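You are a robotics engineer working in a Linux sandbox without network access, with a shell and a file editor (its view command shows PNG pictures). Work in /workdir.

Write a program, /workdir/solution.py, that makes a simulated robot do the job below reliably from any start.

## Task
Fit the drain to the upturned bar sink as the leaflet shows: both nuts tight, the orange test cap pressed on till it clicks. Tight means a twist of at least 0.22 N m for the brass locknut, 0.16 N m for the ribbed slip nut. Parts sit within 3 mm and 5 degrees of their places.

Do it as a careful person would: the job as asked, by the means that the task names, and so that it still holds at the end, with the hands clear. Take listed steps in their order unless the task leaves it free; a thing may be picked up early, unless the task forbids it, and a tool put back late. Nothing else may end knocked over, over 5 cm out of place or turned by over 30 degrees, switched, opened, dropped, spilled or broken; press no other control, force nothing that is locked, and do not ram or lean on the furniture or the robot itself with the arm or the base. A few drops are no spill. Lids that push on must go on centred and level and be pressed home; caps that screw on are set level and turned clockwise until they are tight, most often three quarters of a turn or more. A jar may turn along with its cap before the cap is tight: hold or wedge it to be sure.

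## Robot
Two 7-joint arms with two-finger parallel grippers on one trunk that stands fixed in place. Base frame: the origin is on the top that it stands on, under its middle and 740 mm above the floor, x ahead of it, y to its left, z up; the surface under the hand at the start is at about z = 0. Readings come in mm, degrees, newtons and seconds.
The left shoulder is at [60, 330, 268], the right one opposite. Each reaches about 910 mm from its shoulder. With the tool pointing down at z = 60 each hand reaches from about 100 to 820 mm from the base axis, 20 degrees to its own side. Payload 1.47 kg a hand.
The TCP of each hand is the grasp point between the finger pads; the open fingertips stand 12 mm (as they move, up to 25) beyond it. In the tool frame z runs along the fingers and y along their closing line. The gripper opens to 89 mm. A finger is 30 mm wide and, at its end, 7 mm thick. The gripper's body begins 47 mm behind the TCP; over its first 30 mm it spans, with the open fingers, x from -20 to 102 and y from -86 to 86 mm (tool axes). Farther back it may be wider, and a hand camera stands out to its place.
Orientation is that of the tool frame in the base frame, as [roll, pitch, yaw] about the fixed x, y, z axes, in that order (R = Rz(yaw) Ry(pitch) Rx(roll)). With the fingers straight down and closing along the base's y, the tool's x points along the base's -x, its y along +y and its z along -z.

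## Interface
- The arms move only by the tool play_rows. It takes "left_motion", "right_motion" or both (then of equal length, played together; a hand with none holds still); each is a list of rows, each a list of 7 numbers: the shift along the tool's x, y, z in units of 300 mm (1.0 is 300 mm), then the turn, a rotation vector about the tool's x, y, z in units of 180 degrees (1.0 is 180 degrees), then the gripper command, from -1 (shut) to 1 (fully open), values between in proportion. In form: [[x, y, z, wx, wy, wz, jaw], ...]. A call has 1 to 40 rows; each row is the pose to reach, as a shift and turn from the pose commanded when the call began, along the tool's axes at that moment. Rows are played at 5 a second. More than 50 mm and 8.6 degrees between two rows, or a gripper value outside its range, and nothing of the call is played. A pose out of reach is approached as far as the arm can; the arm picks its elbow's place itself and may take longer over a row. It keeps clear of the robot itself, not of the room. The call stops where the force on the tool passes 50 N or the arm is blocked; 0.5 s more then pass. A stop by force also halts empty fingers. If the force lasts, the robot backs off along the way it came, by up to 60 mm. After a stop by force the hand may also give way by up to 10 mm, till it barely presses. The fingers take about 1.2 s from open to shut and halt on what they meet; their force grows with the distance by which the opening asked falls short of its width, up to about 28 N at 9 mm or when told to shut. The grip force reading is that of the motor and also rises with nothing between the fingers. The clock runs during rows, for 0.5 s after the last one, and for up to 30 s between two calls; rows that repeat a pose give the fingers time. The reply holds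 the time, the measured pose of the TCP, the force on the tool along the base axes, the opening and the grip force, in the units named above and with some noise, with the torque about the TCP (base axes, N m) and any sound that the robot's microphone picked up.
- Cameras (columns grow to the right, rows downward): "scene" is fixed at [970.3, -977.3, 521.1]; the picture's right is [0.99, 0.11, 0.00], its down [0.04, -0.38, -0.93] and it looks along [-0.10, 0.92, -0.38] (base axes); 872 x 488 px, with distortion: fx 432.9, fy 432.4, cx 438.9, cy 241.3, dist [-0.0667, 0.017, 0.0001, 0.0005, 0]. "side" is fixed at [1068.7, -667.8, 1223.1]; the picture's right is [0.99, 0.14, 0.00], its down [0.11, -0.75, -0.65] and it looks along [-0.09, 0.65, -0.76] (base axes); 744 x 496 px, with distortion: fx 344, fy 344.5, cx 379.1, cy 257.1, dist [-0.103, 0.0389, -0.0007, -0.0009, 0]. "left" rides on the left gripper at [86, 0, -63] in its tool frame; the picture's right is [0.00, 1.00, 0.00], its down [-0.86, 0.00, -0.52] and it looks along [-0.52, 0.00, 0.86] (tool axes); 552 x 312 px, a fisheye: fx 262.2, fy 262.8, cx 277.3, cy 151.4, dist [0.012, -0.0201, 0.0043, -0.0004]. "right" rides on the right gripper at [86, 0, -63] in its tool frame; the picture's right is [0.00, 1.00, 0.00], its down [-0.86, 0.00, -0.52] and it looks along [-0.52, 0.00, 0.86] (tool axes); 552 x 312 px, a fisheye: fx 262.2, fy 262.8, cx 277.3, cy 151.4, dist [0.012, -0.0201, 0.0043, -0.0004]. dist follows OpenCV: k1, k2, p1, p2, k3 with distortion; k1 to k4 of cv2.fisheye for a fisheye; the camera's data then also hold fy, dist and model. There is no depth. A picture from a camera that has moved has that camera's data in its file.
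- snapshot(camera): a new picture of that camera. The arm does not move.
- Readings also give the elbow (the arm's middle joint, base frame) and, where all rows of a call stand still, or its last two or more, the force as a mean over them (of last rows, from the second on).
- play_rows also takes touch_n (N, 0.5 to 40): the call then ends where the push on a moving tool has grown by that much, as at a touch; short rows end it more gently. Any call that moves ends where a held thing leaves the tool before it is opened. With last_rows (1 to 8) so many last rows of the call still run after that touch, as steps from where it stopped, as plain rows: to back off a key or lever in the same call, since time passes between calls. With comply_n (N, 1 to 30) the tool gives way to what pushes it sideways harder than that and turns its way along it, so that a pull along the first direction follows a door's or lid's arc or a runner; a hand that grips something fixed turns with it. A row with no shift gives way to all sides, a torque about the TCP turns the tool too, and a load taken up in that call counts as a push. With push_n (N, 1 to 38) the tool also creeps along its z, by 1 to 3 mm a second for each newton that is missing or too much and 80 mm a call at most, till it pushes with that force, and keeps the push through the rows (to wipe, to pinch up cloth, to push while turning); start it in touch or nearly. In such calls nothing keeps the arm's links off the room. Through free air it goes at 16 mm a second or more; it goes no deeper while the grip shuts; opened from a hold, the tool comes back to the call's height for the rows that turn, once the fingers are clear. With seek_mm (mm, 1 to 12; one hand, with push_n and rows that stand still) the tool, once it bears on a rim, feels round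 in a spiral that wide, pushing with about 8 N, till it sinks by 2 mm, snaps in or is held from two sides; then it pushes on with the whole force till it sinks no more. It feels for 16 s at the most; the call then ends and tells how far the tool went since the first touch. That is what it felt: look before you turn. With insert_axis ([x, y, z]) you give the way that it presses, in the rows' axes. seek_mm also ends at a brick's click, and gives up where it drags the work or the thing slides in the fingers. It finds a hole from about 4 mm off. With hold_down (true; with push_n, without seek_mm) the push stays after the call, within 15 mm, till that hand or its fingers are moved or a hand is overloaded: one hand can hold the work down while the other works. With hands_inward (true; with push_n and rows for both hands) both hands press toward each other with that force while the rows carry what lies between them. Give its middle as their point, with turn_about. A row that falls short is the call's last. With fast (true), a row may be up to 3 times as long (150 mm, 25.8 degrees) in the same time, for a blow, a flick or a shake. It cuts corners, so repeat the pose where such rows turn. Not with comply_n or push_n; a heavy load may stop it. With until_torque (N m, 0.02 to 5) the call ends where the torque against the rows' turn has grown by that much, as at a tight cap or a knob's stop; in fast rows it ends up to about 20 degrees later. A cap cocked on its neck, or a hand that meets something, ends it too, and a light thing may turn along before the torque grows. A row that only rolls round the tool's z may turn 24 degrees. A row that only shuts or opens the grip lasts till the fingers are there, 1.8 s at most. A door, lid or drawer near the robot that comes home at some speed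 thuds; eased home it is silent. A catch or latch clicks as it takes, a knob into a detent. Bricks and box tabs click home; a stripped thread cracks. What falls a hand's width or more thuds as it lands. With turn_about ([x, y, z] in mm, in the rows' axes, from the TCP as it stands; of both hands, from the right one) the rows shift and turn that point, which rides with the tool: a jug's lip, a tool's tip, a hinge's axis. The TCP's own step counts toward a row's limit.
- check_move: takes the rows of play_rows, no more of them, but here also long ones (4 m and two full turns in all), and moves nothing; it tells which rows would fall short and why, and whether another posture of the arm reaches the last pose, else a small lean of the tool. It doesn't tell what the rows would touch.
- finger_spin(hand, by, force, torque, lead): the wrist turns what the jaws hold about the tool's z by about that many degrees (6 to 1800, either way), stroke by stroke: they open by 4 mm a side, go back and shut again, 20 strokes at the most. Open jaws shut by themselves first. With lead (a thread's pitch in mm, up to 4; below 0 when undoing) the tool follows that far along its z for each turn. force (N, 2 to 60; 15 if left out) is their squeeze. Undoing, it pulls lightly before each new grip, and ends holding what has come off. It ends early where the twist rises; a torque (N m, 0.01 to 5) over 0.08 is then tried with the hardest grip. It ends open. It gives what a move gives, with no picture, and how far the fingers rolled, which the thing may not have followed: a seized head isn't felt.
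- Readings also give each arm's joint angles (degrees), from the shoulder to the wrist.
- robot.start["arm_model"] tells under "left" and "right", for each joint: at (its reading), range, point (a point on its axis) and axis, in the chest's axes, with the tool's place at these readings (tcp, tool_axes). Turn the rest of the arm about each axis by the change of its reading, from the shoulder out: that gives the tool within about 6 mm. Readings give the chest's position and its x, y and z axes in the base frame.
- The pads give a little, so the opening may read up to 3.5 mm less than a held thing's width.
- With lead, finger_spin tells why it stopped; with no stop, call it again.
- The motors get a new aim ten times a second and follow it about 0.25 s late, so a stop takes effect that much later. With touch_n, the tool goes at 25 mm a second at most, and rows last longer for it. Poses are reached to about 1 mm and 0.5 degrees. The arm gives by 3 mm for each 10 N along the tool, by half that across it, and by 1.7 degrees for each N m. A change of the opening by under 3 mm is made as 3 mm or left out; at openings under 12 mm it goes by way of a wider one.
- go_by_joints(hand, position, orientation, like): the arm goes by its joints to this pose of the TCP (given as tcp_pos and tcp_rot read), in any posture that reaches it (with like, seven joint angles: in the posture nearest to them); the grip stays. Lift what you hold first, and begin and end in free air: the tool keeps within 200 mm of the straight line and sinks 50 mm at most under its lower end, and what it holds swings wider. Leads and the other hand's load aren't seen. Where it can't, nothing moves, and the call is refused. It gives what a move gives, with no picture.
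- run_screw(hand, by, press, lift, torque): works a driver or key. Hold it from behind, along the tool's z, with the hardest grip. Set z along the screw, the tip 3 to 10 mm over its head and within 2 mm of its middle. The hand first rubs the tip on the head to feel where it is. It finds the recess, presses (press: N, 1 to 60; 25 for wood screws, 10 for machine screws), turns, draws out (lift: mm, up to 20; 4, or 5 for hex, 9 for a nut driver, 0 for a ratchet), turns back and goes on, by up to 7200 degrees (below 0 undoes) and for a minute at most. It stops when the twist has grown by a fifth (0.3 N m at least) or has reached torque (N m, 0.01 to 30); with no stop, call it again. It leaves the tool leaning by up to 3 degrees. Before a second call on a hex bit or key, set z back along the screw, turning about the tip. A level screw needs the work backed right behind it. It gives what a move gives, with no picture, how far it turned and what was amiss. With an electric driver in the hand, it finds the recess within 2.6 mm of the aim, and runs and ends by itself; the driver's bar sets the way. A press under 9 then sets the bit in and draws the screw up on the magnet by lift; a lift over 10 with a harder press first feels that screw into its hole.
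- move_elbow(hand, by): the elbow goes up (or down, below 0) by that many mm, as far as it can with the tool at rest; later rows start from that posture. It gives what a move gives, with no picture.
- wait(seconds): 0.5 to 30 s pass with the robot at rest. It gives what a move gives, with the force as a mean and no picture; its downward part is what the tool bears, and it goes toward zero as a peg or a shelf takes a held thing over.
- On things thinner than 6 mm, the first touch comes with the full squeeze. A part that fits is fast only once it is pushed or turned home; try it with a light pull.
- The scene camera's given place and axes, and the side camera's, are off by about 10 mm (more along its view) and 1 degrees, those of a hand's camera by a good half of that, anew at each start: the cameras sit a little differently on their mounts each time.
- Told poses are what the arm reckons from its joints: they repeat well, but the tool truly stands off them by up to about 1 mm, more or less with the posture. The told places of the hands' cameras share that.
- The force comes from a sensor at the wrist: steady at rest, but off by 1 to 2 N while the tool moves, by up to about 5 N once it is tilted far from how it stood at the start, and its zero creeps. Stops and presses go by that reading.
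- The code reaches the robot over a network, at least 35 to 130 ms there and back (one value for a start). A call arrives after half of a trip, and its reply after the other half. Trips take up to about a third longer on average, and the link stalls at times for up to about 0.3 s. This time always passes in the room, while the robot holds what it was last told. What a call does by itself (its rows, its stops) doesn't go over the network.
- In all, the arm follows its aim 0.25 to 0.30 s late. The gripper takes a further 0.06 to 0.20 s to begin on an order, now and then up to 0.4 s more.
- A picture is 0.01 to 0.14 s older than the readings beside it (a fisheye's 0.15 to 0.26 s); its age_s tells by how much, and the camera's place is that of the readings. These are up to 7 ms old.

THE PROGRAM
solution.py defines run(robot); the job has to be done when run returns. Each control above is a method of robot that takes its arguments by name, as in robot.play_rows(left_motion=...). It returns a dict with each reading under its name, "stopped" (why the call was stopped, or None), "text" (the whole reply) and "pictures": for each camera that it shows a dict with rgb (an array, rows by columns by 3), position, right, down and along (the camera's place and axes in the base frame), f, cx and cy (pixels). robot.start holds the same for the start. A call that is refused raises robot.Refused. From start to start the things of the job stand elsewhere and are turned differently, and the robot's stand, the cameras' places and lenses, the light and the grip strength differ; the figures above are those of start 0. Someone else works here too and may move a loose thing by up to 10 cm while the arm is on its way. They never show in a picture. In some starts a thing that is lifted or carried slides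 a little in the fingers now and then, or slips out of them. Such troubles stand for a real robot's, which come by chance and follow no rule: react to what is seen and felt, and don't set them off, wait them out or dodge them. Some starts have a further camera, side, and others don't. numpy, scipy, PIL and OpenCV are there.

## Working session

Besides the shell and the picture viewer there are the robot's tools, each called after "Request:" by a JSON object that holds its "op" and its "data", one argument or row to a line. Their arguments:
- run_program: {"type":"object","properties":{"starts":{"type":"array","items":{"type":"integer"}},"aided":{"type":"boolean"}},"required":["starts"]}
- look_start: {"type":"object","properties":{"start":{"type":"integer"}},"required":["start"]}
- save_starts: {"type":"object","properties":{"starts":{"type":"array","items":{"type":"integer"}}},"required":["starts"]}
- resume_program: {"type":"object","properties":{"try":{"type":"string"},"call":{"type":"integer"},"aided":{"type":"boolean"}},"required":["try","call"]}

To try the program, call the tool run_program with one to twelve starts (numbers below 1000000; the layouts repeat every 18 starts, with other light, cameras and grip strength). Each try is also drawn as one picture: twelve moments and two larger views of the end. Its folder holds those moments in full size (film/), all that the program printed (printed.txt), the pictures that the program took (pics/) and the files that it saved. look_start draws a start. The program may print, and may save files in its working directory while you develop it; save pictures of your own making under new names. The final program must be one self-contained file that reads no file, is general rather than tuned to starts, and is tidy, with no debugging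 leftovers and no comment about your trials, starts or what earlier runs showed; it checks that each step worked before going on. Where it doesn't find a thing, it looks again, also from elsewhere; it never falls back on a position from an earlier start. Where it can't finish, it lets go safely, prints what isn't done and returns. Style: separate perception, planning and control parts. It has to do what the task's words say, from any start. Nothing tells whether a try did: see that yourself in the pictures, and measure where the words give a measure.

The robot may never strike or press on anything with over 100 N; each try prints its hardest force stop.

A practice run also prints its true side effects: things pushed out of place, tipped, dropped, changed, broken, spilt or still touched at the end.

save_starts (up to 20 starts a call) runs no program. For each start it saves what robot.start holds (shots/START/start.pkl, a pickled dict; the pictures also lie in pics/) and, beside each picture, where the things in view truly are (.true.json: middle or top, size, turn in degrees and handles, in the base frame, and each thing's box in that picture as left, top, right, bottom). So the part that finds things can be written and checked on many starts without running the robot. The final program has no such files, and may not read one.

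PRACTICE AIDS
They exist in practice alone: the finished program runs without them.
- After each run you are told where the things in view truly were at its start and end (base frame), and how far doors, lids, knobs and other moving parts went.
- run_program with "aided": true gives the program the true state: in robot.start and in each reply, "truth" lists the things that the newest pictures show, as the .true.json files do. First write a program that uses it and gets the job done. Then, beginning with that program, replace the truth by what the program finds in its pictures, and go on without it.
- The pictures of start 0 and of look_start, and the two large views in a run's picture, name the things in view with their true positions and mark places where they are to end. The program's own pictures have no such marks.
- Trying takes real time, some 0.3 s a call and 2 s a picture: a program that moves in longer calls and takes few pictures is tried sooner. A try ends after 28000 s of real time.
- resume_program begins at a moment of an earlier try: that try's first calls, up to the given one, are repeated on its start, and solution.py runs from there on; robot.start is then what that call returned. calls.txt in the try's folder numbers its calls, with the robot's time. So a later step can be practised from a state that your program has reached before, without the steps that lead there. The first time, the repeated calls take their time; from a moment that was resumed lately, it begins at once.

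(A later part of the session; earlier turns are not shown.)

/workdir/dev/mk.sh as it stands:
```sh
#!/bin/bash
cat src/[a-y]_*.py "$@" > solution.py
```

```bash
cd /workdir; cat src/i_scout.py src/j_fitter.py src/k_job.py
```

```text
class Scout:
    """Takes the hand cameras to where they see things, and keeps the cell up to date."""
    OVERVIEWS = (((400, 0, 0), 90), ((480, -20, 0), 0), ((480, -150, 0), 45), ((480, 100, 0), 30))
    SPIGOT_VIEWS = ((300, 0, 24), (190, -70, 0), (190, 20, 0), (190, 110, 12))
    SEARCH_SPOTS = ((0, 330), (0, -300), (-130, 430), (130, 430), (130, 200), (-130, 220), (130, -200), (-130, -200), (130, 0), (-130, 0))
    SEEN, STACK_SEEN, SEATED = 1.0, 0.25, 0.8

    def __init__(self, mover):
        self.mover, self.cell = mover, mover.cell

    def view_of(self, arms, target, distance, yaw, lean, freedom=30):
        arm = self.mover.start(view_options(target, distance, yaw, lean, freedom), arms).arm
        arm.grip(0.0)
        return self.mover.look(arm)

    def survey(self):
        """Find sink, leaflet, bench and parts with the right hand, which is free from the start."""
        cell, right, views = self.cell, self.mover.right, []
        for target, yaw in self.OVERVIEWS:
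            views.append(self.view_of([right], vec(*target), 640, yaw, 31, 15))
            if len(views) > 1:
                (sink, sink_score), (leaflet, leaflet_score) = find_sink(views, vec(450, 0, 0)), find_leaflet(views)
                if sink_score > 0.3 and leaflet_score > 0.25:
                    break
        else:
            raise Setback("the sink and the leaflet were not both found")
        cell.sink, cell.leaflet = sink, leaflet
        close = self.calibrate(right, views)
        cell.leaflet = fit(LEAFLET, find_leaflet(views)[0], views + close, LEVEL_SLACK)
        cell.bench = find_bench(views + close, cell.leaflet)[0]
        self.spot_parts(views[-1])
        self.spot_parts(close[0])

    def calibrate(self, arm, earlier=()):
        """Find how the camera sits on its hand from views of the bare spigot; returns those views."""
        side, views = -np.sign(arm.kin.shoulder[1]), []
        for distance, yaw, lean in self.SPIGOT_VIEWS:
            views.append(self.view_of([arm], self.cell.sink.centre, distance, side * yaw, lean, 60))
        mount, sink = calibrate([*earlier, *views], self.cell.sink)
        if np.median([Outline(SPIGOT, sink, view).agreement() for view in views]) < self.STACK_SEEN:
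            raise Setback("the spigot was not found")
        arm.mount, self.cell.sink = mount, sink
        return views

    def spot_parts(self, view, any_way=False):
        """Note the parts that the view shows among those whose place is not known; each spot holds one part."""
        cell, tone = self.cell, wood_tone(view)
        wanted = [part for part in PARTS if part not in cell.loose and part not in cell.fitted]
        found = [(sighting, part) for part in wanted for sighting in sight_loose(part, view, cell, tone, any_way)]
        for sighting, part in sorted(found, key=lambda pair: -pair[0].score):
            free = all(gap_xy(sighting.pose.centre, pose.centre) > 30 for pose in cell.loose.values())
            if sighting.score > self.SEEN and free and part not in cell.loose:
                cell.loose[part] = sighting.pose

    def search(self, part, last_seen):
        """Look for a part where it was last seen, on the spigot, and then all over the bench."""
        cell = self.cell
        spots = [at_height(cell.sink.centre, 0) + cell.bench.axes @ vec(x, y, 0) for x, y in self.SEARCH_SPOTS]
        spots = spots if last_seen is None else [at_height(last_seen, 0)] + sorted(spots, key=lambda spot: gap_xy(spot, last_seen))
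        for spot in spots:
            try:
                view = self.view_of(self.mover.arms, spot, 400, 0, 24, 180)
            except Setback:
                continue
            self.spot_parts(view)
            if part not in cell.loose:
                self.spot_parts(view, any_way=True)
            if part in cell.loose:
                return
        raise Setback(f"the {part.name} was not found")

    def look_closer(self, arm, part, views):
        """Add a view of a loose part, and correct its pose. Views from before it was moved are dropped."""
        cell, view = self.cell, self.mover.look(arm)
        before = cell.loose.pop(part)
        sighting = sight_again(part, view, before)
        if sighting.score < self.SEEN:
            self.spot_parts(view)
            raise Setback(f"the {part.name} is no longer where it was")
        views[:] = [*views, view] if gap_xy(sighting.pose.centre, before.centre) < 5 else [view]
        cell.loose[part] = refine(part, sighting.pose, views)

    def check_stack(self, view, others=()):
        """Correct the sink's place from a view of the stack."""
        sighting = sight_stack(view, self.cell, others)
        if sighting.score < self.STACK_SEEN:
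            raise Setback("the sink is no longer where it was")
        self.cell.move_sink(sighting.pose)

    def check_on_stack(self, view, part, height):
        """Whether the part sits level on the spigot at that height; what is seen of it is noted."""
        cell = self.cell
        expected = Pose(at_height(cell.sink.centre, height), cell.fitted[part].axes)
        sighting = sight_on_stack(part, view, cell, expected, (4, 8, 14, -5))
        if sighting.score < self.SEATED:
            del cell.fitted[part]
            raise Setback(f"the {part.name} is not seen on the spigot")
        cell.fitted[part] = pose = sighting.pose
        return abs(pose.centre[2] - height) < 2.8 and pose.tilt < 5 and gap_xy(pose.centre, cell.sink.centre) < 3


@dataclass
class Grasp:
    part: Part
    arm: Arm
    held: Pose    # the part in the tool frame
    origin: Pose  # the tool when it took the part
    width: float


class Fitter:
    """The handwork: taking, placing, screwing down and pressing on."""
    PROBES = [np.zeros(3)] + [radius * heading(angle + 30 * i) for i, radius in enumerate((1.3, 2.5)) for angle in (0, 180, 60, 240, 120, 300)]
    SNUG, MOST_TURNS, HARDEST_PRESS = 0.15, 6.0, 44.0

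    def __init__(self, mover, scout):
        self.mover, self.scout, self.cell = mover, scout, mover.cell
        self.grasp = None
        self.failed_grasps, self.placeable = [], {}

    def take(self, part):
        cell, views = self.cell, []
        across = bearing(cell.bench.axes[:, 0]) if self.on_rails(part) else None
        arm = self.go_to_part(part, across).arm
        arm.grip(part.width + PRE_OPEN)
        for _ in range(6):
            self.scout.look_closer(arm, part, views)
            across = rail_bearing(views[0], cell.loose[part]) - 90 if self.on_rails(part) else None
            option = self.nearby_grasp(arm, part, across)
            if option is None:
                arm, views = self.go_to_part(part, across).arm, []
                arm.grip(part.width + PRE_OPEN)
                continue
            was_near = np.linalg.norm(option.poses[1].centre - arm.tool.centre) < 8
            arm.settle(option.poses[1])
            if was_near:
                return self.close_on(arm, part, option.poses[2])
        raise Setback(f"the {part.name} is not seen in the same place twice")

    def on_rails(self, part):
        return part in RINGS and abs(part.shape.lowest(self.cell.loose[part]) - RAIL_TOP) < 5

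    def can_place(self, arm, part, option):
        """Whether the arm could bring the part to the spigot, held as this grasp would hold it."""
        held = self.cell.loose[part].within(option.poses[-1])
        key = arm.name, part, round(10 * held.axis[0])
        if key not in self.placeable:
            self.placeable[key] = bool(self.mover.planner.choose(place_options(self.cell, part, held), [arm]))
        return self.placeable[key]

    def go_to_part(self, part, across):
        if self.cell.loose[part].tilt > (120 if part is TAILPIECE else 60):
            raise Setback(f"the {part.name} lies the wrong way up")
        options = grasp_options(self.cell, part, across, self.failed_grasps)
        return self.mover.start(options, self.mover.arms, accept=lambda arm, option: self.can_place(arm, part, option))

    def nearby_grasp(self, arm, part, across):
        """The best grasp that a short straight move leads to, or None."""
        options, tool = grasp_options(self.cell, part, across, self.failed_grasps), arm.tool
        turns = [np.linalg.norm(turn_between(tool.axes, option.poses[1].axes)) for option in options]
        near = [(option.cost + 0.8 * angle, option) for option, angle in zip(options, turns)
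                if angle < 35 and np.linalg.norm(np.cross(option.poses[1].centre - tool.centre, tool.axis)) < 45]
        for _, option in sorted(near, key=lambda pair: pair[0]):
            if self.mover.is_clear(arm, option.poses[1:]) and self.can_place(arm, part, option):
                return option
        return None

    def close_on(self, arm, part, goal):
        """Go down round the part, grip it, lift it and see that it has come along."""
        pose, above, aim = self.cell.loose[part], arm.aim, goal.within(goal.drawn_back(STANDOFFS[1])).carried_by(arm.aim)
        self.failed_grasps.append(goal)
        if arm.feel(aim, step=3.0, force=4.0):
            arm.move(arm.aim.drawn_back(1.0))
            overlap = grasp_pose(part, pose, goal.axes)[1] - (goal.centre - arm.tool.centre) @ goal.axis
            if overlap < part.overlap[1]:
                arm.move(above)
                raise Setback(f"a finger met something beside the {part.name}")
        held = pose.within(arm.tool)
        arm.grip(part.squeeze)
        if not part.squeeze and abs(arm.opening - part.width) > 3.5:
            arm.grip(part.width + PRE_OPEN)
            arm.move(above)
            raise Setback(f"the fingers did not close on the {part.name}")
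        self.grasp = Grasp(part, arm, Pose(held.centre * vec(1, 0, 1), held.axes), arm.tool, arm.opening)
        del self.cell.loose[part]
        arm.move(arm.aim.raised(25), step=8.0)
        arm.move(arm.aim.drawn_back(50))
        self.check_held(self.mover.look(arm))
        self.failed_grasps.pop()

    def check_held(self, view):
        """See that the part is still between the fingers, and how."""
        grasp = self.grasp
        if grasp.part is GASKET:
            present = shows_gasket(view, grasp.held)
        else:
            present = grasp.arm.opening > grasp.width - 6
            sighting = sight_held(grasp.part, view, grasp.held)
            if present and sighting.score > self.scout.SEATED:
                grasp.held = sighting.pose
        if not present:
            self.grasp = None
            raise Setback(f"the {grasp.part.name} is not in the hand")

    def put_back(self):
        """Set the held part down where it was taken."""
        grasp, arm = self.grasp, self.grasp.arm
        poses = [grasp.origin.raised(25).drawn_back(70), grasp.origin.raised(25), grasp.origin]
        self.mover.start([Option(0.0, poses)], [arm])
        arm.move(poses[1])
        arm.feel(poses[2].raised(-3))
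        self.cell.loose[grasp.part] = grasp.held.carried_by(arm.tool)
        self.release(arm)
        arm.move(arm.aim.drawn_back(70))

    def release(self, arm):
        arm.grip(self.grasp.part.width + PRE_OPEN)
        self.grasp = None

    def place(self):
        """Lower the held part onto the stack and let it go there; whether it then rests as it should."""
        cell, grasp = self.cell, self.grasp
        part, arm = grasp.part, grasp.arm
        self.mover.start(place_options(cell, part, grasp.held), [arm])
        view = self.mover.look(arm)
        self.check_held(view)
        hiding = [(part.shape, grasp.held.carried_by(view.tool))]
        self.scout.check_stack(view, hiding)
        target = cell.sink.centre
        if TAILPIECE in cell.fitted:
            tube = cell.fitted[TAILPIECE]
            tube = fit(TAILPIECE.shape, tube, [view], (1.5, 1.5, 0.1, 1, 1, 0.1), hiding + [item for item in cell.stack() if item[1] is not tube])
            target = tube.place(vec(0, 0, TAILPIECE.shape.high))
        over, near, down = lowering(cell, part, grasp.held, target, bearing(arm.tool.axes[:, 1]) + 90)
        if not self.mover.is_clear(arm, [over, near, down]):
            raise Setback(f"the {part.name} cannot be lowered as it is held")
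        arm.move(over)
        arm.settle(near)
        if not self.lower(arm, down.within(near).carried_by(arm.aim)):
            arm.move(over)
            raise Setback(f"the {part.name} did not go on")
        cell.fitted[part] = Pose(at_height(cell.sink.centre, part.rest), turn(UP, bearing(grasp.held.carried_by(arm.tool).axes[:, 0])))
        self.release(arm)
        arm.move(arm.aim.raised(max(cell.stack_top() + 75 - arm.aim.centre[2], 40)))
        return self.scout.check_on_stack(self.mover.look(arm), part, part.rest)

    def lower(self, arm, goal):
        """Feel the part down; where it bears on a rim, try again a little to the side."""
        part, held = self.grasp.part, self.grasp.held
        for offset in self.PROBES:
            aside = Pose(goal.centre + offset, goal.axes)
            arm.move(Pose(at_height(aside.centre, arm.aim.centre[2]), goal.axes))
            arm.feel(aside)
            if held.carried_by(arm.tool).centre[2] < part.release[1]:
                return True
            arm.move(arm.aim.raised(3.0))
        return False

    def screw_down(self, part):
        """Turn a nut that rests on its thread stroke by stroke until it is tight; whether it is then seen on its seat."""
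        thread, nut = THREADS[part], at_height(self.cell.sink.centre, self.cell.fitted[part].centre[2])
        plan = self.mover.start(wrench_options(part, Pose(nut, self.cell.fitted[part].axes)), self.mover.arms)
        arm, (far, near, first), stroke = plan.arm, plan.option.poses[:3], plan.option.stroke
        arm.grip(part.width + 11)
        self.scout.check_stack(self.mover.look(arm))
        nut = at_height(self.cell.sink.centre, nut[2])
        wrench = Wrench(arm, part, nut, bearing(first.axes[:, 1]) + 90)
        arm.settle(wrench.pose().drawn_back(55))
        if not wrench.engage():
            arm.move(near)
            raise Setback(f"the fingers did not get round the {part.name}")
        tight = False
        while not tight and wrench.turned < 360 * self.MOST_TURNS:
            wrench.grip()
            tight = wrench.turn_to(stroke, until=self.SNUG) and wrench.tighten(stroke + STROKE_RESERVE)
            wrench.let_go()
            self.cell.fitted[part] = Pose(wrench.nut, turn(UP, wrench.yaw - wrench.angle + 22.5))
            wrench.go_back()
        arm.move(wrench.pose().drawn_back(55))
        seated = self.scout.check_on_stack(self.mover.look(arm), part, part.seat)
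        arm.move(far)
        return tight and seated

    def press_cap(self, snaps_before):
        """Press the cap home with the shut fingertips, harder and harder until it is heard to snap."""
        top = self.cell.fitted[CAP].place(vec(0, 0, CAP.shape.high))
        plan = self.mover.start(press_options(top), self.mover.arms)
        arm, (high, near, deep) = plan.arm, plan.option.poses
        arm.grip(0.0)
        arm.settle(near)
        idle = arm.force[2]
        arm.feel(near.raised(-12))
        for _ in range(14):
            push = arm.force[2] - idle
            if push > self.HARDEST_PRESS or (self.snaps() > snaps_before and push > 15):
                break
            if arm.play([arm.aim.raised(-2.0)] * 2):
                break
        arm.move(high)
        arm.grip(60.0)
        return self.scout.check_on_stack(self.mover.look(arm), CAP, CAP.seat) and self.snaps() > snaps_before

    def snaps(self):
        return sum(arm.snaps for arm in self.mover.arms)


class Wrench:
    """A hand used as a wrench on a nut. `angle` counts clockwise from where a stroke begins."""

    def __init__(self, arm, part, nut, yaw):
        self.arm, self.part, self.thread = arm, part, THREADS[part]
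        self.nut, self.yaw, self.angle, self.turned = nut, yaw, 0.0, 0.0
        self.idle = 0.0

    def pose(self, angle=0.0, sunk=0.0):
        return wrench_pose(self.part, self.nut - sunk * UP, self.yaw - angle)

    def engage(self):
        self.arm.feel(self.pose(), step=3.0, force=5.0)
        return np.linalg.norm(self.arm.tool.centre - self.pose().centre) < 4

    def grip(self):
        self.idle = self.arm.twist_about(self.nut)
        self.arm.grip(0.0)
        if abs(self.arm.opening - self.part.width) > 5:
            self.let_go()
            raise Setback(f"the fingers did not close on the {self.part.name}")

    def let_go(self):
        self.arm.grip(self.part.width + 11)

    def sinking(self, degrees):
        return min(self.thread.pitch * degrees / 360, self.nut[2] - self.part.seat)

    def turn_to(self, end, until):
        """Turn the nut on, following its thread; whether the twist rose by `until` before the end."""
        start = self.angle
        angles = np.linspace(start, end, int((end - start) / self.thread.pace) + 2)[1:]
        stopped = self.arm.play([self.pose(angle, self.sinking(angle - start)) for angle in angles], until_torque=until)
        self.advance(wrap(self.yaw - 90 - bearing(self.arm.tool.axes[:, 1]) - (start + end) / 2) + (start + end) / 2 if stopped else end)
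        return stopped is not None

    def advance(self, angle):
        self.nut = self.nut - UP * self.sinking(angle - self.angle)
        self.turned, self.angle = self.turned + angle - self.angle, angle

    def tighten(self, end):
        """Creep on, leaning on the nut so that the sink stays put; whether the twist wanted was reached twice."""
        reached = 0
        while self.angle < end - 3 and reached < 2:
            self.arm.play([self.pose(self.angle + step, 2.5) for step in (1.5, 3.0)])
            self.advance(self.angle + 3.0)
            reached += self.arm.twist_about(self.nut) - self.idle > self.thread.twist
        return reached == 2

    def go_back(self):
        """Turn the open hand back to the stroke's start, or to the first of the nut's flats after it."""
        start = self.angle % 45 if self.part.shape.flats else 0.0
        angles = np.linspace(self.angle, start, int((self.angle - start) / (1.25 * self.thread.pace)) + 2)
        if self.arm.play([self.pose(angle) for angle in angles]):
            raise Setback(f"the open hand caught on the {self.part.name}")
        self.angle = start


class Job:
    """The steps in the leaflet's order; a step that does not work out is tried again from what is then seen."""
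    MOST_SETBACKS = 8

    def __init__(self, robot):
        readings = dict(robot.start)
        self.cell = Cell()
        self.mover = Mover(self.cell, Arm(robot, readings, "right"), Arm(robot, readings, "left"))
        self.scout = Scout(self.mover)
        self.fitter = Fitter(self.mover, self.scout)
        self.done = []
        self.last_seen = {}
        self.snaps_before_cap = 0

    def run(self):
        try:
            self.persist(self.scout.survey)
            self.persist(self.mover.unhook)
            self.persist(lambda: self.scout.spot_parts(self.scout.calibrate(self.mover.left)[0]))
            for part in PARTS:
                self.persist(lambda: self.fit(part))
                print(f"Fitted: {part.name}.")
        except Setback as setback:
            print(f"Stopped: {setback}. Not done: {', '.join(part.name for part in PARTS if part not in self.done)}.")
        self.clear_hands()

    def persist(self, step):
        for tries_left in range(self.MOST_SETBACKS, -1, -1):
            try:
                return step()
            except Setback as setback:
                if not tries_left:
                    raise
                print(f"Setback: {setback}.")
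                for arm in self.mover.arms:
                    self.mover.withdraw(arm)

    def fit(self, part):
        cell, fitter = self.cell, self.fitter
        if part not in cell.fitted:
            if fitter.grasp is None:
                if part not in cell.loose:
                    self.scout.search(part, self.last_seen.get(part))
                self.last_seen[part] = cell.loose[part].centre
                fitter.take(part)
            self.snaps_before_cap = fitter.snaps()
            if not fitter.place():
                print(f"The {part.name} is hung up.")
        if part in THREADS and not fitter.screw_down(part):
            raise Setback(f"the {part.name} is not tight on its seat")
        if part is CAP and not fitter.press_cap(self.snaps_before_cap):
            raise Setback("the cap did not snap on")
        self.done.append(part)

    def clear_hands(self):
        try:
            if self.fitter.grasp:
                self.fitter.put_back()
            for arm in self.mover.arms:
                self.mover.withdraw(arm)
                if self.cell.unhooked:
                    self.mover.park(arm)
        except Setback as setback:
            print(f"The hands could not be put away: {setback}.")


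def run(robot):
    Job(robot).run()
```

```bash
cd /workdir; cat dev/trace.py dev/fake.py dev/mq.py dev/lib.py dev/aid2.py
```

```text
# ---- development tracing (not part of the final file)
import pickle,time,builtins,traceback,sys
np.set_printoptions(precision=1,suppress=True,linewidth=250)
NAMES={GASKET:'rubber gasket',FRICTION_RING:'friction ring',LOCKNUT:'brass locknut',WASHER:'tailpiece washer',TAILPIECE:'flanged tailpiece',SLIP_NUT:'ribbed slip nut',CAP:'test cap'}
LOG=open('log.txt','w',buffering=1); _print=print
class Spy:
    def __init__(s,robot): s.r=robot; s.Refused=robot.Refused; s.start=robot.start; s.last=dict(robot.start); s.n=0; s.calls=0; s.T={t['name']:t for t in robot.start.get('truth',[])}; s.job=None
    def __getattr__(s,name):
        def f(**k):
            s.calls+=1
            try: r=getattr(s.r,name)(**k)
            except s.Refused as e: log('   REFUSED',name,str(e)[:300]); raise
            s.last.update(r); s.T.update({t['name']:t for t in r.get('truth',[]) or []})
            if name=='snapshot':
                s.n+=1; cam=k['camera']; a=getattr(s.job.mover,cam,None); tag='/'.join(x.name for x in traceback.extract_stack()[-6:-3])
                pickle.dump({'pic':r['pictures'][cam],'tag':tag[-28:],'mount':a and a.mount,'state':dump_state(s.job),'read':{a:b for a,b in s.last.items() if a!='pictures'}},open(f'p_{s.n:03d}_{cam}.pkl','wb'))
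            else:
                ex=[l[:150] for l in r['text'].split('\n') if not l.startswith(('left_','right_','chest','time','taken')) and 'joints allow' not in l and 'so far' not in l and 'as much as was asked' not in l and 'amount asked' not in l]
                if ex:
                    log('   text',name,ex)
                    if any('leant' in e or 'struck' in e for e in ex): _print('CONTACT',s.calls,ex)
            return r
        return f
def dump_state(j):
    c=j.cell; P=lambda p:p and (p.centre,p.axes); g=j.fitter.grasp
    return dict(bench=P(c.bench),leaflet=P(c.leaflet),sink=P(c.sink),loose={PARTS.index(k):P(v) for k,v in c.loose.items()},fitted={PARTS.index(k):P(v) for k,v in c.fitted.items()},grasp=g and (PARTS.index(g.part),P(g.held)))
def log(*a): _print('#%d p%d %.0fs'%(SPY.calls,SPY.n,SPY.last.get('time',0)),*a,file=LOG)
def print(*a):
    log('>>',*a)
    if not str(a[0]).startswith('Fitted'): _print('#%d'%SPY.calls,*a)
def show(x):
    if isinstance(x,Pose): return '%s t%.1f y%.0f'%(x.centre,x.tilt,bearing(x.axes[:,0]))
    if isinstance(x,Sighting): return '%s s=%.2f'%(show(x.pose),x.score)
    if isinstance(x,Plan): return '%s c%.0f/%.0f q%s %s'%(x.arm.name,x.cost,x.option.cost,x.posture.round().astype(int),show(x.option.poses[-1]))
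    if isinstance(x,Option): return 'opt c%.0f %s'%(x.cost,show(x.poses[-1]))
    if isinstance(x,(Part,Arm)): return x.name
    if isinstance(x,(tuple,list)): return '('+', '.join(show(y) for y in x[:3])+')'
    if isinstance(x,(float,np.floating)): return '%.2f'%x
    if isinstance(x,(View,Cell)): return ''
    return str(x)
def true(part):
    t=SPY.T.get(NAMES.get(part,part)); return '| true %s t%s y%s'%(t['centre'],t['tilt'],t['yaw']) if t else ''
def hook(owner,name,after=None):
    f=owner[name] if isinstance(owner,dict) else getattr(owner,name)
    def g(*a,**k):
        t=time.process_time(); r=f(*a,**k); t=time.process_time()-t
        log(name,after(r,*a) if after else show(r),'[%.0fs]'%t if t>3 else ''); return r
    owner.__setitem__(name,g) if isinstance(owner,dict) else setattr(owner,name,g)
def st(a): return '%s %s F%s w%.1f'%(a.name,a.tool.centre,a.force,a.opening)
G=globals()
for n in ('find_sink','find_leaflet','find_bench','calibrate','rail_bearing','shows_gasket','leaflet_shift'): hook(G,n)
hook(G,'sight_stack',lambda r,*a:show(r)+true('upturned bar sink'))
hook(G,'sight_again',lambda r,p,*a:show(r)+true(p)); hook(G,'sight_on_stack',lambda r,p,*a:p.name+' '+show(r)+true(p))
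hook(G,'sight_held',lambda r,p,v,h:'%s from %s ax%.1f to %s ax%.1f'%(p.name,h.centre,57*h.axis[0],show(r),57*r.pose.axis[0])+(' | true %s'%v.tool.local(vec(*SPY.T[NAMES[p]]['centre'])) if NAMES[p] in SPY.T else ''))
hook(Mover,'start'); hook(Mover,'park',lambda r,m,a,*k:'%s %s'%(r,a.name)); hook(Fitter,'nearby_grasp')
hook(Scout,'spot_parts',lambda r,s,*a:' '.join('%s%s%.0f'%(p.name[-4:],q.centre.round().astype(int),q.tilt) for p,q in s.cell.loose.items()))
hook(Scout,'look_closer',lambda r,s,a,p,v:show(s.cell.loose[p]))
hook(Arm,'feel',lambda r,a,g,*k:'%s %s short %.1f'%(r,st(a),np.linalg.norm(g.centre-a.tool.centre)))
hook(Wrench,'grip',lambda r,w:st(w.arm)+' idle %.2f'%w.idle)
hook(Wrench,'advance',lambda r,w,a:'%.0f turned %.0f z%.1f tw %.2f F%s'%(a,w.turned,w.nut[2],w.arm.twist_about(w.nut)-w.idle,w.arm.force))
hook(Fitter,'press_cap'); hook(Fitter,'screw_down'); hook(Fitter,'place')
def run(robot):
    global SPY
    SPY=Spy(robot); job=SPY.job=Job(SPY); t=time.time()
    try: job.run()
    finally: _print('done %d/7, %d pictures, cpu %.0fs, wall %.0fs'%(len(job.done),SPY.n,time.process_time(),time.time()-t))
# kinematic stand-in: runs the job's planning with true poses, no pictures
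exec(open('/workdir/dev/lib.py').read()); exec(open('/workdir/dev/aid2.py').read())
import traceback
class FakeRobot:
    class Refused(Exception): pass
    def __init__(s,st):
        s.start=st; s.K={h:Kinematics(st,h) for h in('left','right')}; s.q={h:vec(*st[h+'_joint angles']) for h in s.K}; s.w={h:88.8 for h in s.K}; s.n=0; s.width=0; s.twist=0
    def reply(s,stopped=None):
        s.n+=1; r={'stopped':stopped,'text':'heard: snap'}
        for h,k in s.K.items():
            p=k.pose(s.q[h]); r.update({h+'_tcp_pos':p.centre,h+'_tcp_rot':Rotation.from_matrix(p.axes).as_euler('xyz',degrees=True),h+'_joint angles':s.q[h],h+'_width':s.w[h],h+'_ft_force':[0,0,0],h+'_wrist_torque':[0,0,0]})
        return r
    def wait(s,**k): return s.reply()
    def go_by_joints(s,hand,like,**k): s.q[hand]=vec(*like); return s.reply()
    def play_rows(s,**k):
        h='left' if 'left_motion' in k else 'right'; K=s.K[h]; p0=K.pose(s.q[h]); last=np.zeros(6)
        for row in k[h+'_motion']:
            row=vec(*row); g=p0.nudged(np.concatenate([row[:3]*300,row[3:6]*180]),p0.axes); q=s.q[h][None]
            for _ in range(6): q,e=K.step_to(q,g)
            if e[0]>1: print('   UNREACHED'); return s.reply('reach')
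            s.q[h]=q[0]; s.w[h]=max((row[6]+1)*44.4,s.width if row[6]<-0.99 else 0)
        return s.reply()
LYING={}
def sim(s,verbose=False,lying=None):
    st=start(s); T=truth(s); tc=true_cell(T,s); rob=FakeRobot(st); job=Job(rob); cell=job.cell; t0=time.time(); G=globals()
    if tc.loose[TAILPIECE].tilt>60 and lying is not None: tc.loose[TAILPIECE]=Pose(tc.loose[TAILPIECE].centre,turn(UP,lying)@turn((92,0,0)))
    Mover.look=lambda m,a:type('V',(),{'tool':a.tool})
    def survey(sc):
        for target,yaw in sc.OVERVIEWS[:2]: sc.view_of([sc.mover.right],vec(*target),640,yaw,31,15)
        cell.sink,cell.leaflet=tc.sink,tc.leaflet; sc.calibrate(sc.mover.right); cell.bench=tc.bench; cell.loose=dict(tc.loose)
    Scout.survey=survey; G['calibrate']=lambda v,sk:(np.zeros(6),sk); G['Outline']=lambda *a:type('O',(),{'agreement':lambda s:1})()
    Scout.spot_parts=lambda *a:None; Scout.check_stack=lambda *a:None; Scout.check_on_stack=lambda *a:True; Fitter.check_held=lambda *a:None
    def lc(sc,a,p,v): v.append(0); rob.width=p.width
    Scout.look_closer=lc; G['rail_bearing']=lambda v,p:T['rubber gasket']['yaw']; G['fit']=lambda sh,p,*a:p
    Wrench.tighten=lambda *a:True
    def tt(w,end,until): O['tt'](w,end,until); return w.turned>200
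    Wrench.turn_to=tt
    def sd(f,p): rob.width=p.width; return O['sd'](f,p)
    Fitter.screw_down=sd; Job.MOST_SETBACKS=0; out=[]
    def stt(m,o,arms,**k):
        t=time.time(); who=traceback.extract_stack()[-2].name
        try: p=O['st'](m,o,arms,**k)
        except Setback: print('  FAIL in',who,len(o),len(m.planner.choose(o,arms,**k)),'%.0fs'%(time.time()-t),[a.posture.round() for a in m.arms]); G['LAST']=(m,o,arms,k); raise
        out.append('%s:%s%.0f/%.0f%s'%(who[:2],p.arm.name[0].upper(),p.cost,p.option.cost,'(%.0fs)'%(time.time()-t) if time.time()-t>5 else ''))
        if verbose: print(who,p.arm.name,'%.0f/%.0f'%(p.cost,p.option.cost),p.posture.round().astype(int),'lean %.0f yaw %.0f'%(180-p.option.poses[-1].tilt,bearing(p.option.poses[0].axes[:,0])),p.option.stroke,'%.1fs'%(time.time()-t),rob.n)
        return p
    Mover.start=stt; G['print']=lambda *a,**k:None if str(a[0]).startswith('Fitted') else builtins.print(*a,**k)
    job.run(); print(s,len(job.done),'calls',rob.n,'%.0fs'%(time.time()-t0),' '.join(out[6:])); return job
import builtins
O={'tt':Wrench.turn_to,'sd':Fitter.screw_down,'st':Mover.start}
if __name__=='__main__':
    for a in sys.argv[1:]:
        if a!='-v': sim(int(a.split(':')[0]),'-v' in sys.argv,float(a.split(':')[1]) if ':' in a else None); sys.stdout.flush()
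import glob,pickle,cv2,numpy as np,sys
# usage: mq.py run:idx,idx run:idx ...   (run = 018 or 022_start3)
ims=[]; full='-f' in sys.argv
for a in sys.argv[1:]:
    if a=='-f': continue
    run,idx=a.split(':')
    for i in idx.split(','):
        f=glob.glob(f'/workdir/runs/{run if "_" in run else run+"*"}/p_{int(i):03d}_*.pkl')[0]; d=pickle.load(open(f,'rb')); im=d['pic']['rgb']
        ims.append(cv2.putText((im if full else im[:,80:472]).copy(),f'{run}:{i} {d.get("tag","")}',(5,16),0,0.5,(255,255,0),1))
n=3 if full else 4
while len(ims)%n: ims.append(ims[0]*0)
cv2.imwrite('/workdir/pics/m.png',np.vstack([np.hstack(ims[i:i+n]) for i in range(0,len(ims),n)])[...,::-1])
import sys,pickle,glob,json,time
sys.path.insert(0,'/workdir/dev')
for f in sorted(glob.glob('/workdir/src/[a-y]_*.py')): exec(compile(open(f).read(),f,'exec'))
from cam import start,truth
np.set_printoptions(precision=2,suppress=True,linewidth=200)
def rpy(r): return Rotation.from_euler('xyz', r, degrees=True).as_matrix()
def load(f,hand=None):
    d=pickle.load(open(f,'rb')); r=d['read']; hand=hand or f.split('_')[-1][:-4]
    other='left' if hand=='right' else 'right'
    v=View(d['pic'],Pose(vec(*r[hand+'_tcp_pos']),rpy(r[hand+'_tcp_rot'])),r[hand+'_width'],Kinematics(r,other).blocks(vec(*r[other+'_joint angles']),0) if 'arm_model' in r else ())
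    v.tag=d.get('tag'); v.read=r
    v.truth={t['name']:t for t in r.get('truth',[])}
    return v
def draw(view,items,size=150,scale=3,at=None,text=None):
    c=view.project(items[0][1].centre if at is None else at).round().astype(int); h=size//2
    im=cv2.copyMakeBorder(view.image.astype(np.uint8),400,400,400,400,0)[c[1]+400-h:c[1]+400+h,c[0]+400-h:c[0]+400+h]
    im=cv2.resize(im,None,fx=scale,fy=scale,interpolation=cv2.INTER_CUBIC)
    for k,(sh,po) in enumerate(items):
        o=Outline(sh,po,view,[it for j,it in enumerate(items) if j!=k])
        for p,ou in zip(o.pixels,o.outer):
            q=(p-c+h+0.5)*scale-0.5; cv2.circle(im,tuple(int(round(x*4)) for x in q),4,(0,255,0) if ou else (0,255,255),-1,cv2.LINE_AA,2)
    im=im[::-1,::-1].copy()
    if text: cv2.putText(im,text,(3,12),0,0.42,(255,255,0),1)
    return im
def sheet(ims,cols,out='/workdir/pics/m.png'):
    ims=list(ims)
    while len(ims)%cols: ims.append(ims[0]*0)
    cv2.imwrite(out,np.vstack([np.hstack(ims[i:i+cols]) for i in range(0,len(ims),cols)])[...,::-1])
def fit_profile(make,vals,items,its=5,others=()):
    """items: list of (pose,views,slack); fits profile values jointly with the poses"""
    vals=np.array(vals,float); items=[list(i) for i in items]
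    for it in range(its):
        sh=make(*vals); rows=[];rhs=[];W=[]; n=len(vals); N=n+6*len(items); P=np.zeros(N); P[:n]=0.3
        for k,I in enumerate(items):
            I[0]=fit(sh,I[0],I[1],I[2],others,reaches=(2,1.5)); P[n+6*k:n+6*k+6]=np.array(I[2],float)**-2
            for v in I[1]:
                o=Outline(sh,I[0],v,others)
                if len(o.points)<9: continue
                off,w=o.nearest_edges(2 if it<2 else 1.5); J=np.zeros((len(off),N))
                r=np.hypot(o.points[:,0],o.points[:,1]); 
                rr=r.copy()
                if sh.flats: rr=np.minimum(r,sh.radius)
                d=np.abs(rr[:,None]-sh.profile[:,0])*100+np.abs(o.points[:,2,None]-sh.profile[:,1]); vi=d.argmin(1); onv=d.min(1)<0.01
                for a in range(n):
                    dp=(make(*(vals+0.05*np.eye(n)[a])).profile-sh.profile)[vi]; dp[~onv,1]=0
                    q=o.points+np.column_stack([o.points[:,:2]/r[:,None]*dp[:,:1],dp[:,1]])
                    J[:,a]=np.sum((v.project(I[0].place(q))-o.pixels)*o.normals,1)/0.05
                for a in range(6): J[:,n+6*k+a]=np.sum((v.project(I[0].nudged(0.05*np.eye(6)[a]).place(o.points))-o.pixels)*o.normals,1)/0.05
                rows.append(J);rhs.append(off);W.append(w/(1+(off/0.7)**2)**2)
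        J=np.vstack(rows);y=np.concatenate(rhs);w=np.concatenate(W)
        x=np.linalg.solve(J.T*w@J+np.diag(P),J.T@(w*y)); vals+=x[:n]
        for k,I in enumerate(items): I[0]=I[0].nudged(x[n+6*k:n+6*k+6])
    return vals,[I[0] for I in items]


import pickle,time
np.set_printoptions(precision=1,suppress=True,linewidth=200)
DY={s:50*(s in(2,12,13,14,16)) for s in range(18)}
NAMES={'rubber gasket':GASKET,'friction ring':FRICTION_RING,'brass locknut':LOCKNUT,'tailpiece washer':WASHER,'flanged tailpiece':TAILPIECE,'ribbed slip nut':SLIP_NUT,'test cap':CAP}
def true_cell(T,s):
    c=Cell(); L=T['leaflet']; S=T['upturned bar sink']
    c.leaflet=Pose(at_height(L['centre'],0),turn(UP,L['yaw']-90)); c.sink=Pose(at_height(S['centre'],140),turn(UP,S['yaw']))
    o,a=(vec(1040,330,0),-45) if s in(4,17) else (vec(700,658+DY[s],0),0)
    c.bench=Pose(o,turn(UP,a))
    for n,p in NAMES.items():
        if n in T:
            t=T[n]; po=Pose(vec(*t['centre']),turn(UP,t['yaw'])@turn((t['tilt'],0,0)))
            if gap_xy(po.centre,c.sink.centre)<10: c.fitted[p]=po
            else: c.loose[p]=po
    return c
class Spy:
    """logs pictures with readings"""
    def __init__(s,robot): s.r=robot; s.Refused=robot.Refused; s.start=robot.start; s.last=dict(robot.start); s.n=0; s.T={t['name']:t for t in robot.start.get('truth',[])}; s.tag=''
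    def __getattr__(s,name):
        def f(**k):
            try: r=getattr(s.r,name)(**k)
            except s.Refused as e: print('   REFUSED',name,str(e)[:300]); raise
            s.last.update(r); s.T.update({t['name']:t for t in r.get('truth',[]) or []})
            if name=='snapshot':
                s.n+=1; cam=k['camera']
                pickle.dump({'pic':r['pictures'][cam],'tag':s.tag,'read':{a:b for a,b in s.last.items() if a!='pictures'}},open(f'p_{s.n:03d}_{cam}.pkl','wb'))
            else:
                ex=[l[:150] for l in r['text'].split('\n') if not l.startswith(('left_','right_','chest','time','taken')) and 'joints allow' not in l and 'so far' not in l and 'as much as was asked' not in l and 'amount asked' not in l]
                if ex: print('   text',name,r['time'],ex)
            return r
        return f
def state(a,tag=''):
    print(tag,a.readings['time'],a.tool.centre,a.reading('tcp_rot'),'F',a.reading('ft_force'),'T',a.readings[a.name+'_wrist_torque'],'w',a.opening,a.reading('finger_force'))
ARM={'arm_model': {'left': {'at': [19.26, -46.81, 11.0, 140.93, 8.01, 85.59, -153.64], 'range': [[-175.0, 175.0], [-116.0, 118.0], [-175.0, 175.0], [-3.0, 181.0], [-175.0, 175.0], [-95.0, 178.0], [-175.0, 175.0]], 'point': [[60.0, 330.0, 0.0], [60.0, 330.0, 0.0], [-141.7, 400.5, 200.6], [-111.7, 379.4, 238.1], [195.4, 216.3, 287.1], [195.4, 216.3, 287.1], [263.3, 182.9, 189.9]], 'axis': [[0.0, 0.0, -1.0], [0.3299, 0.944, 0.0], [0.6883, -0.2405, -0.6844], [0.4471, 0.8836, 0.1392], [-0.8944, 0.44, 0.0802], [0.4414, 0.8973, 0.0002], [0.0029, -0.0017, 1.0]], 'slides': [False, False, False, False, False, False, False], 'tcp': [262.9, 183.1, 40.1], 'tool_axes': [[-1.0, -0.003, 0.0029], [-0.003, 1.0, 0.0017], [-0.0029, 0.0017, -1.0]]}, 'right': {'at': [37.29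, -8.2, 3.52, 108.95, 0.53, 79.24, -139.29], 'range': [[-175.0, 175.0], [-116.0, 118.0], [-175.0, 175.0], [-3.0, 181.0], [-175.0, 175.0], [-95.0, 178.0], [-175.0, 175.0]], 'point': [[60.0, -330.0, 0.0], [60.0, -330.0, 0.0], [26.8, -355.3, 290.0], [66.1, -321.3, 297.5], [331.7, -92.0, 309.7], [331.7, -92.0, 309.7], [389.4, -42.5, 212.7]], 'axis': [[0.0, 0.0, 1.0], [-0.6059, 0.7955, 0.0], [-0.1135, -0.0864, 0.9898], [-0.6531, 0.7572, -0.0088], [0.745, 0.6404, -0.1868], [-0.6518, 0.7584, 0.0003], [-0.0002, 0.0002, -1.0]], 'slides': [False, False, False, False, False, False, False], 'tcp': [389.3, -42.4, 62.9], 'tool_axes': [[-1.0, 0.0005, 0.0002], [0.0005, 1.0, 0.0002], [-0.0002, 0.0002, -1.0]]}}}
```

```bash
cd /workdir; dev/mk.sh dev/trace.py; python -c "import solution"
```

```text
(no output)
```

Request:
{"op": "run_program", "data": {
  "starts": [0],
  "aided": true
}}

```text
start 0: the program ran to its end; ended at 913 s after 597 calls; force stops 0; side effects: none; picture: runs/025_start0/film.png
truly, at the start (base frame, mm): upturned bar sink middle [492.0, 37.0, 70.0], turned -74.0 degrees; rubber gasket middle [609.0, -223.0, 23.0], turned 101.0 degrees; friction ring middle [544.0, -308.0, 22.0], turned 101.0 degrees; tailpiece washer middle [474.0, 485.0, 6.0], turned 35.0 degrees; flanged tailpiece middle [472.0, 310.0, 47.0], turned 163.0 degrees; brass locknut middle [452.0, -255.0, 27.0], turned 101.0 degrees; ribbed slip nut middle [633.0, 443.0, 9.0], turned -54.0 degrees; test cap middle [346.0, 393.0, 10.0], turned -162.0 degrees; leaflet middle [199.0, -36.0, 133.0], turned 90.0 degrees; pipe board middle [490.0, 360.0, 15.0], turned 90.0 degrees; ring board middle [537.0, -273.0, 11.0], turned 101.0 degrees
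truly, at the end (base frame, mm): upturned bar sink middle [491.0, 37.0, 70.0], turned -85.0 degrees; rubber gasket middle [492.0, 36.0, 102.0], turned 79.0 degrees; friction ring middle [492.0, 37.0, 105.0], turned 48.0 degrees; tailpiece washer middle [492.0, 37.0, 141.0], turned 123.0 degrees; flanged tailpiece middle [492.0, 37.0, 180.0], turned 146.0 degrees; brass locknut middle [491.0, 37.0, 111.0], turned 49.0 degrees; ribbed slip nut middle [491.0, 37.0, 140.0], turned -102.0 degrees; test cap middle [492.0, 37.0, 212.0], turned 92.0 degrees; pipe board middle [490.0, 360.0, 15.0], turned 90.0 degrees; ring board middle [537.0, -273.0, 11.0], turned 101.0 degrees
#115 The rubber gasket is hung up.
#150 The friction ring is hung up.
#371 Setback: the slip nut did not go on.
#420 Setback: the slip nut did not go on.
done 7/7, 52 pictures, cpu 50s, wall 2162s
```

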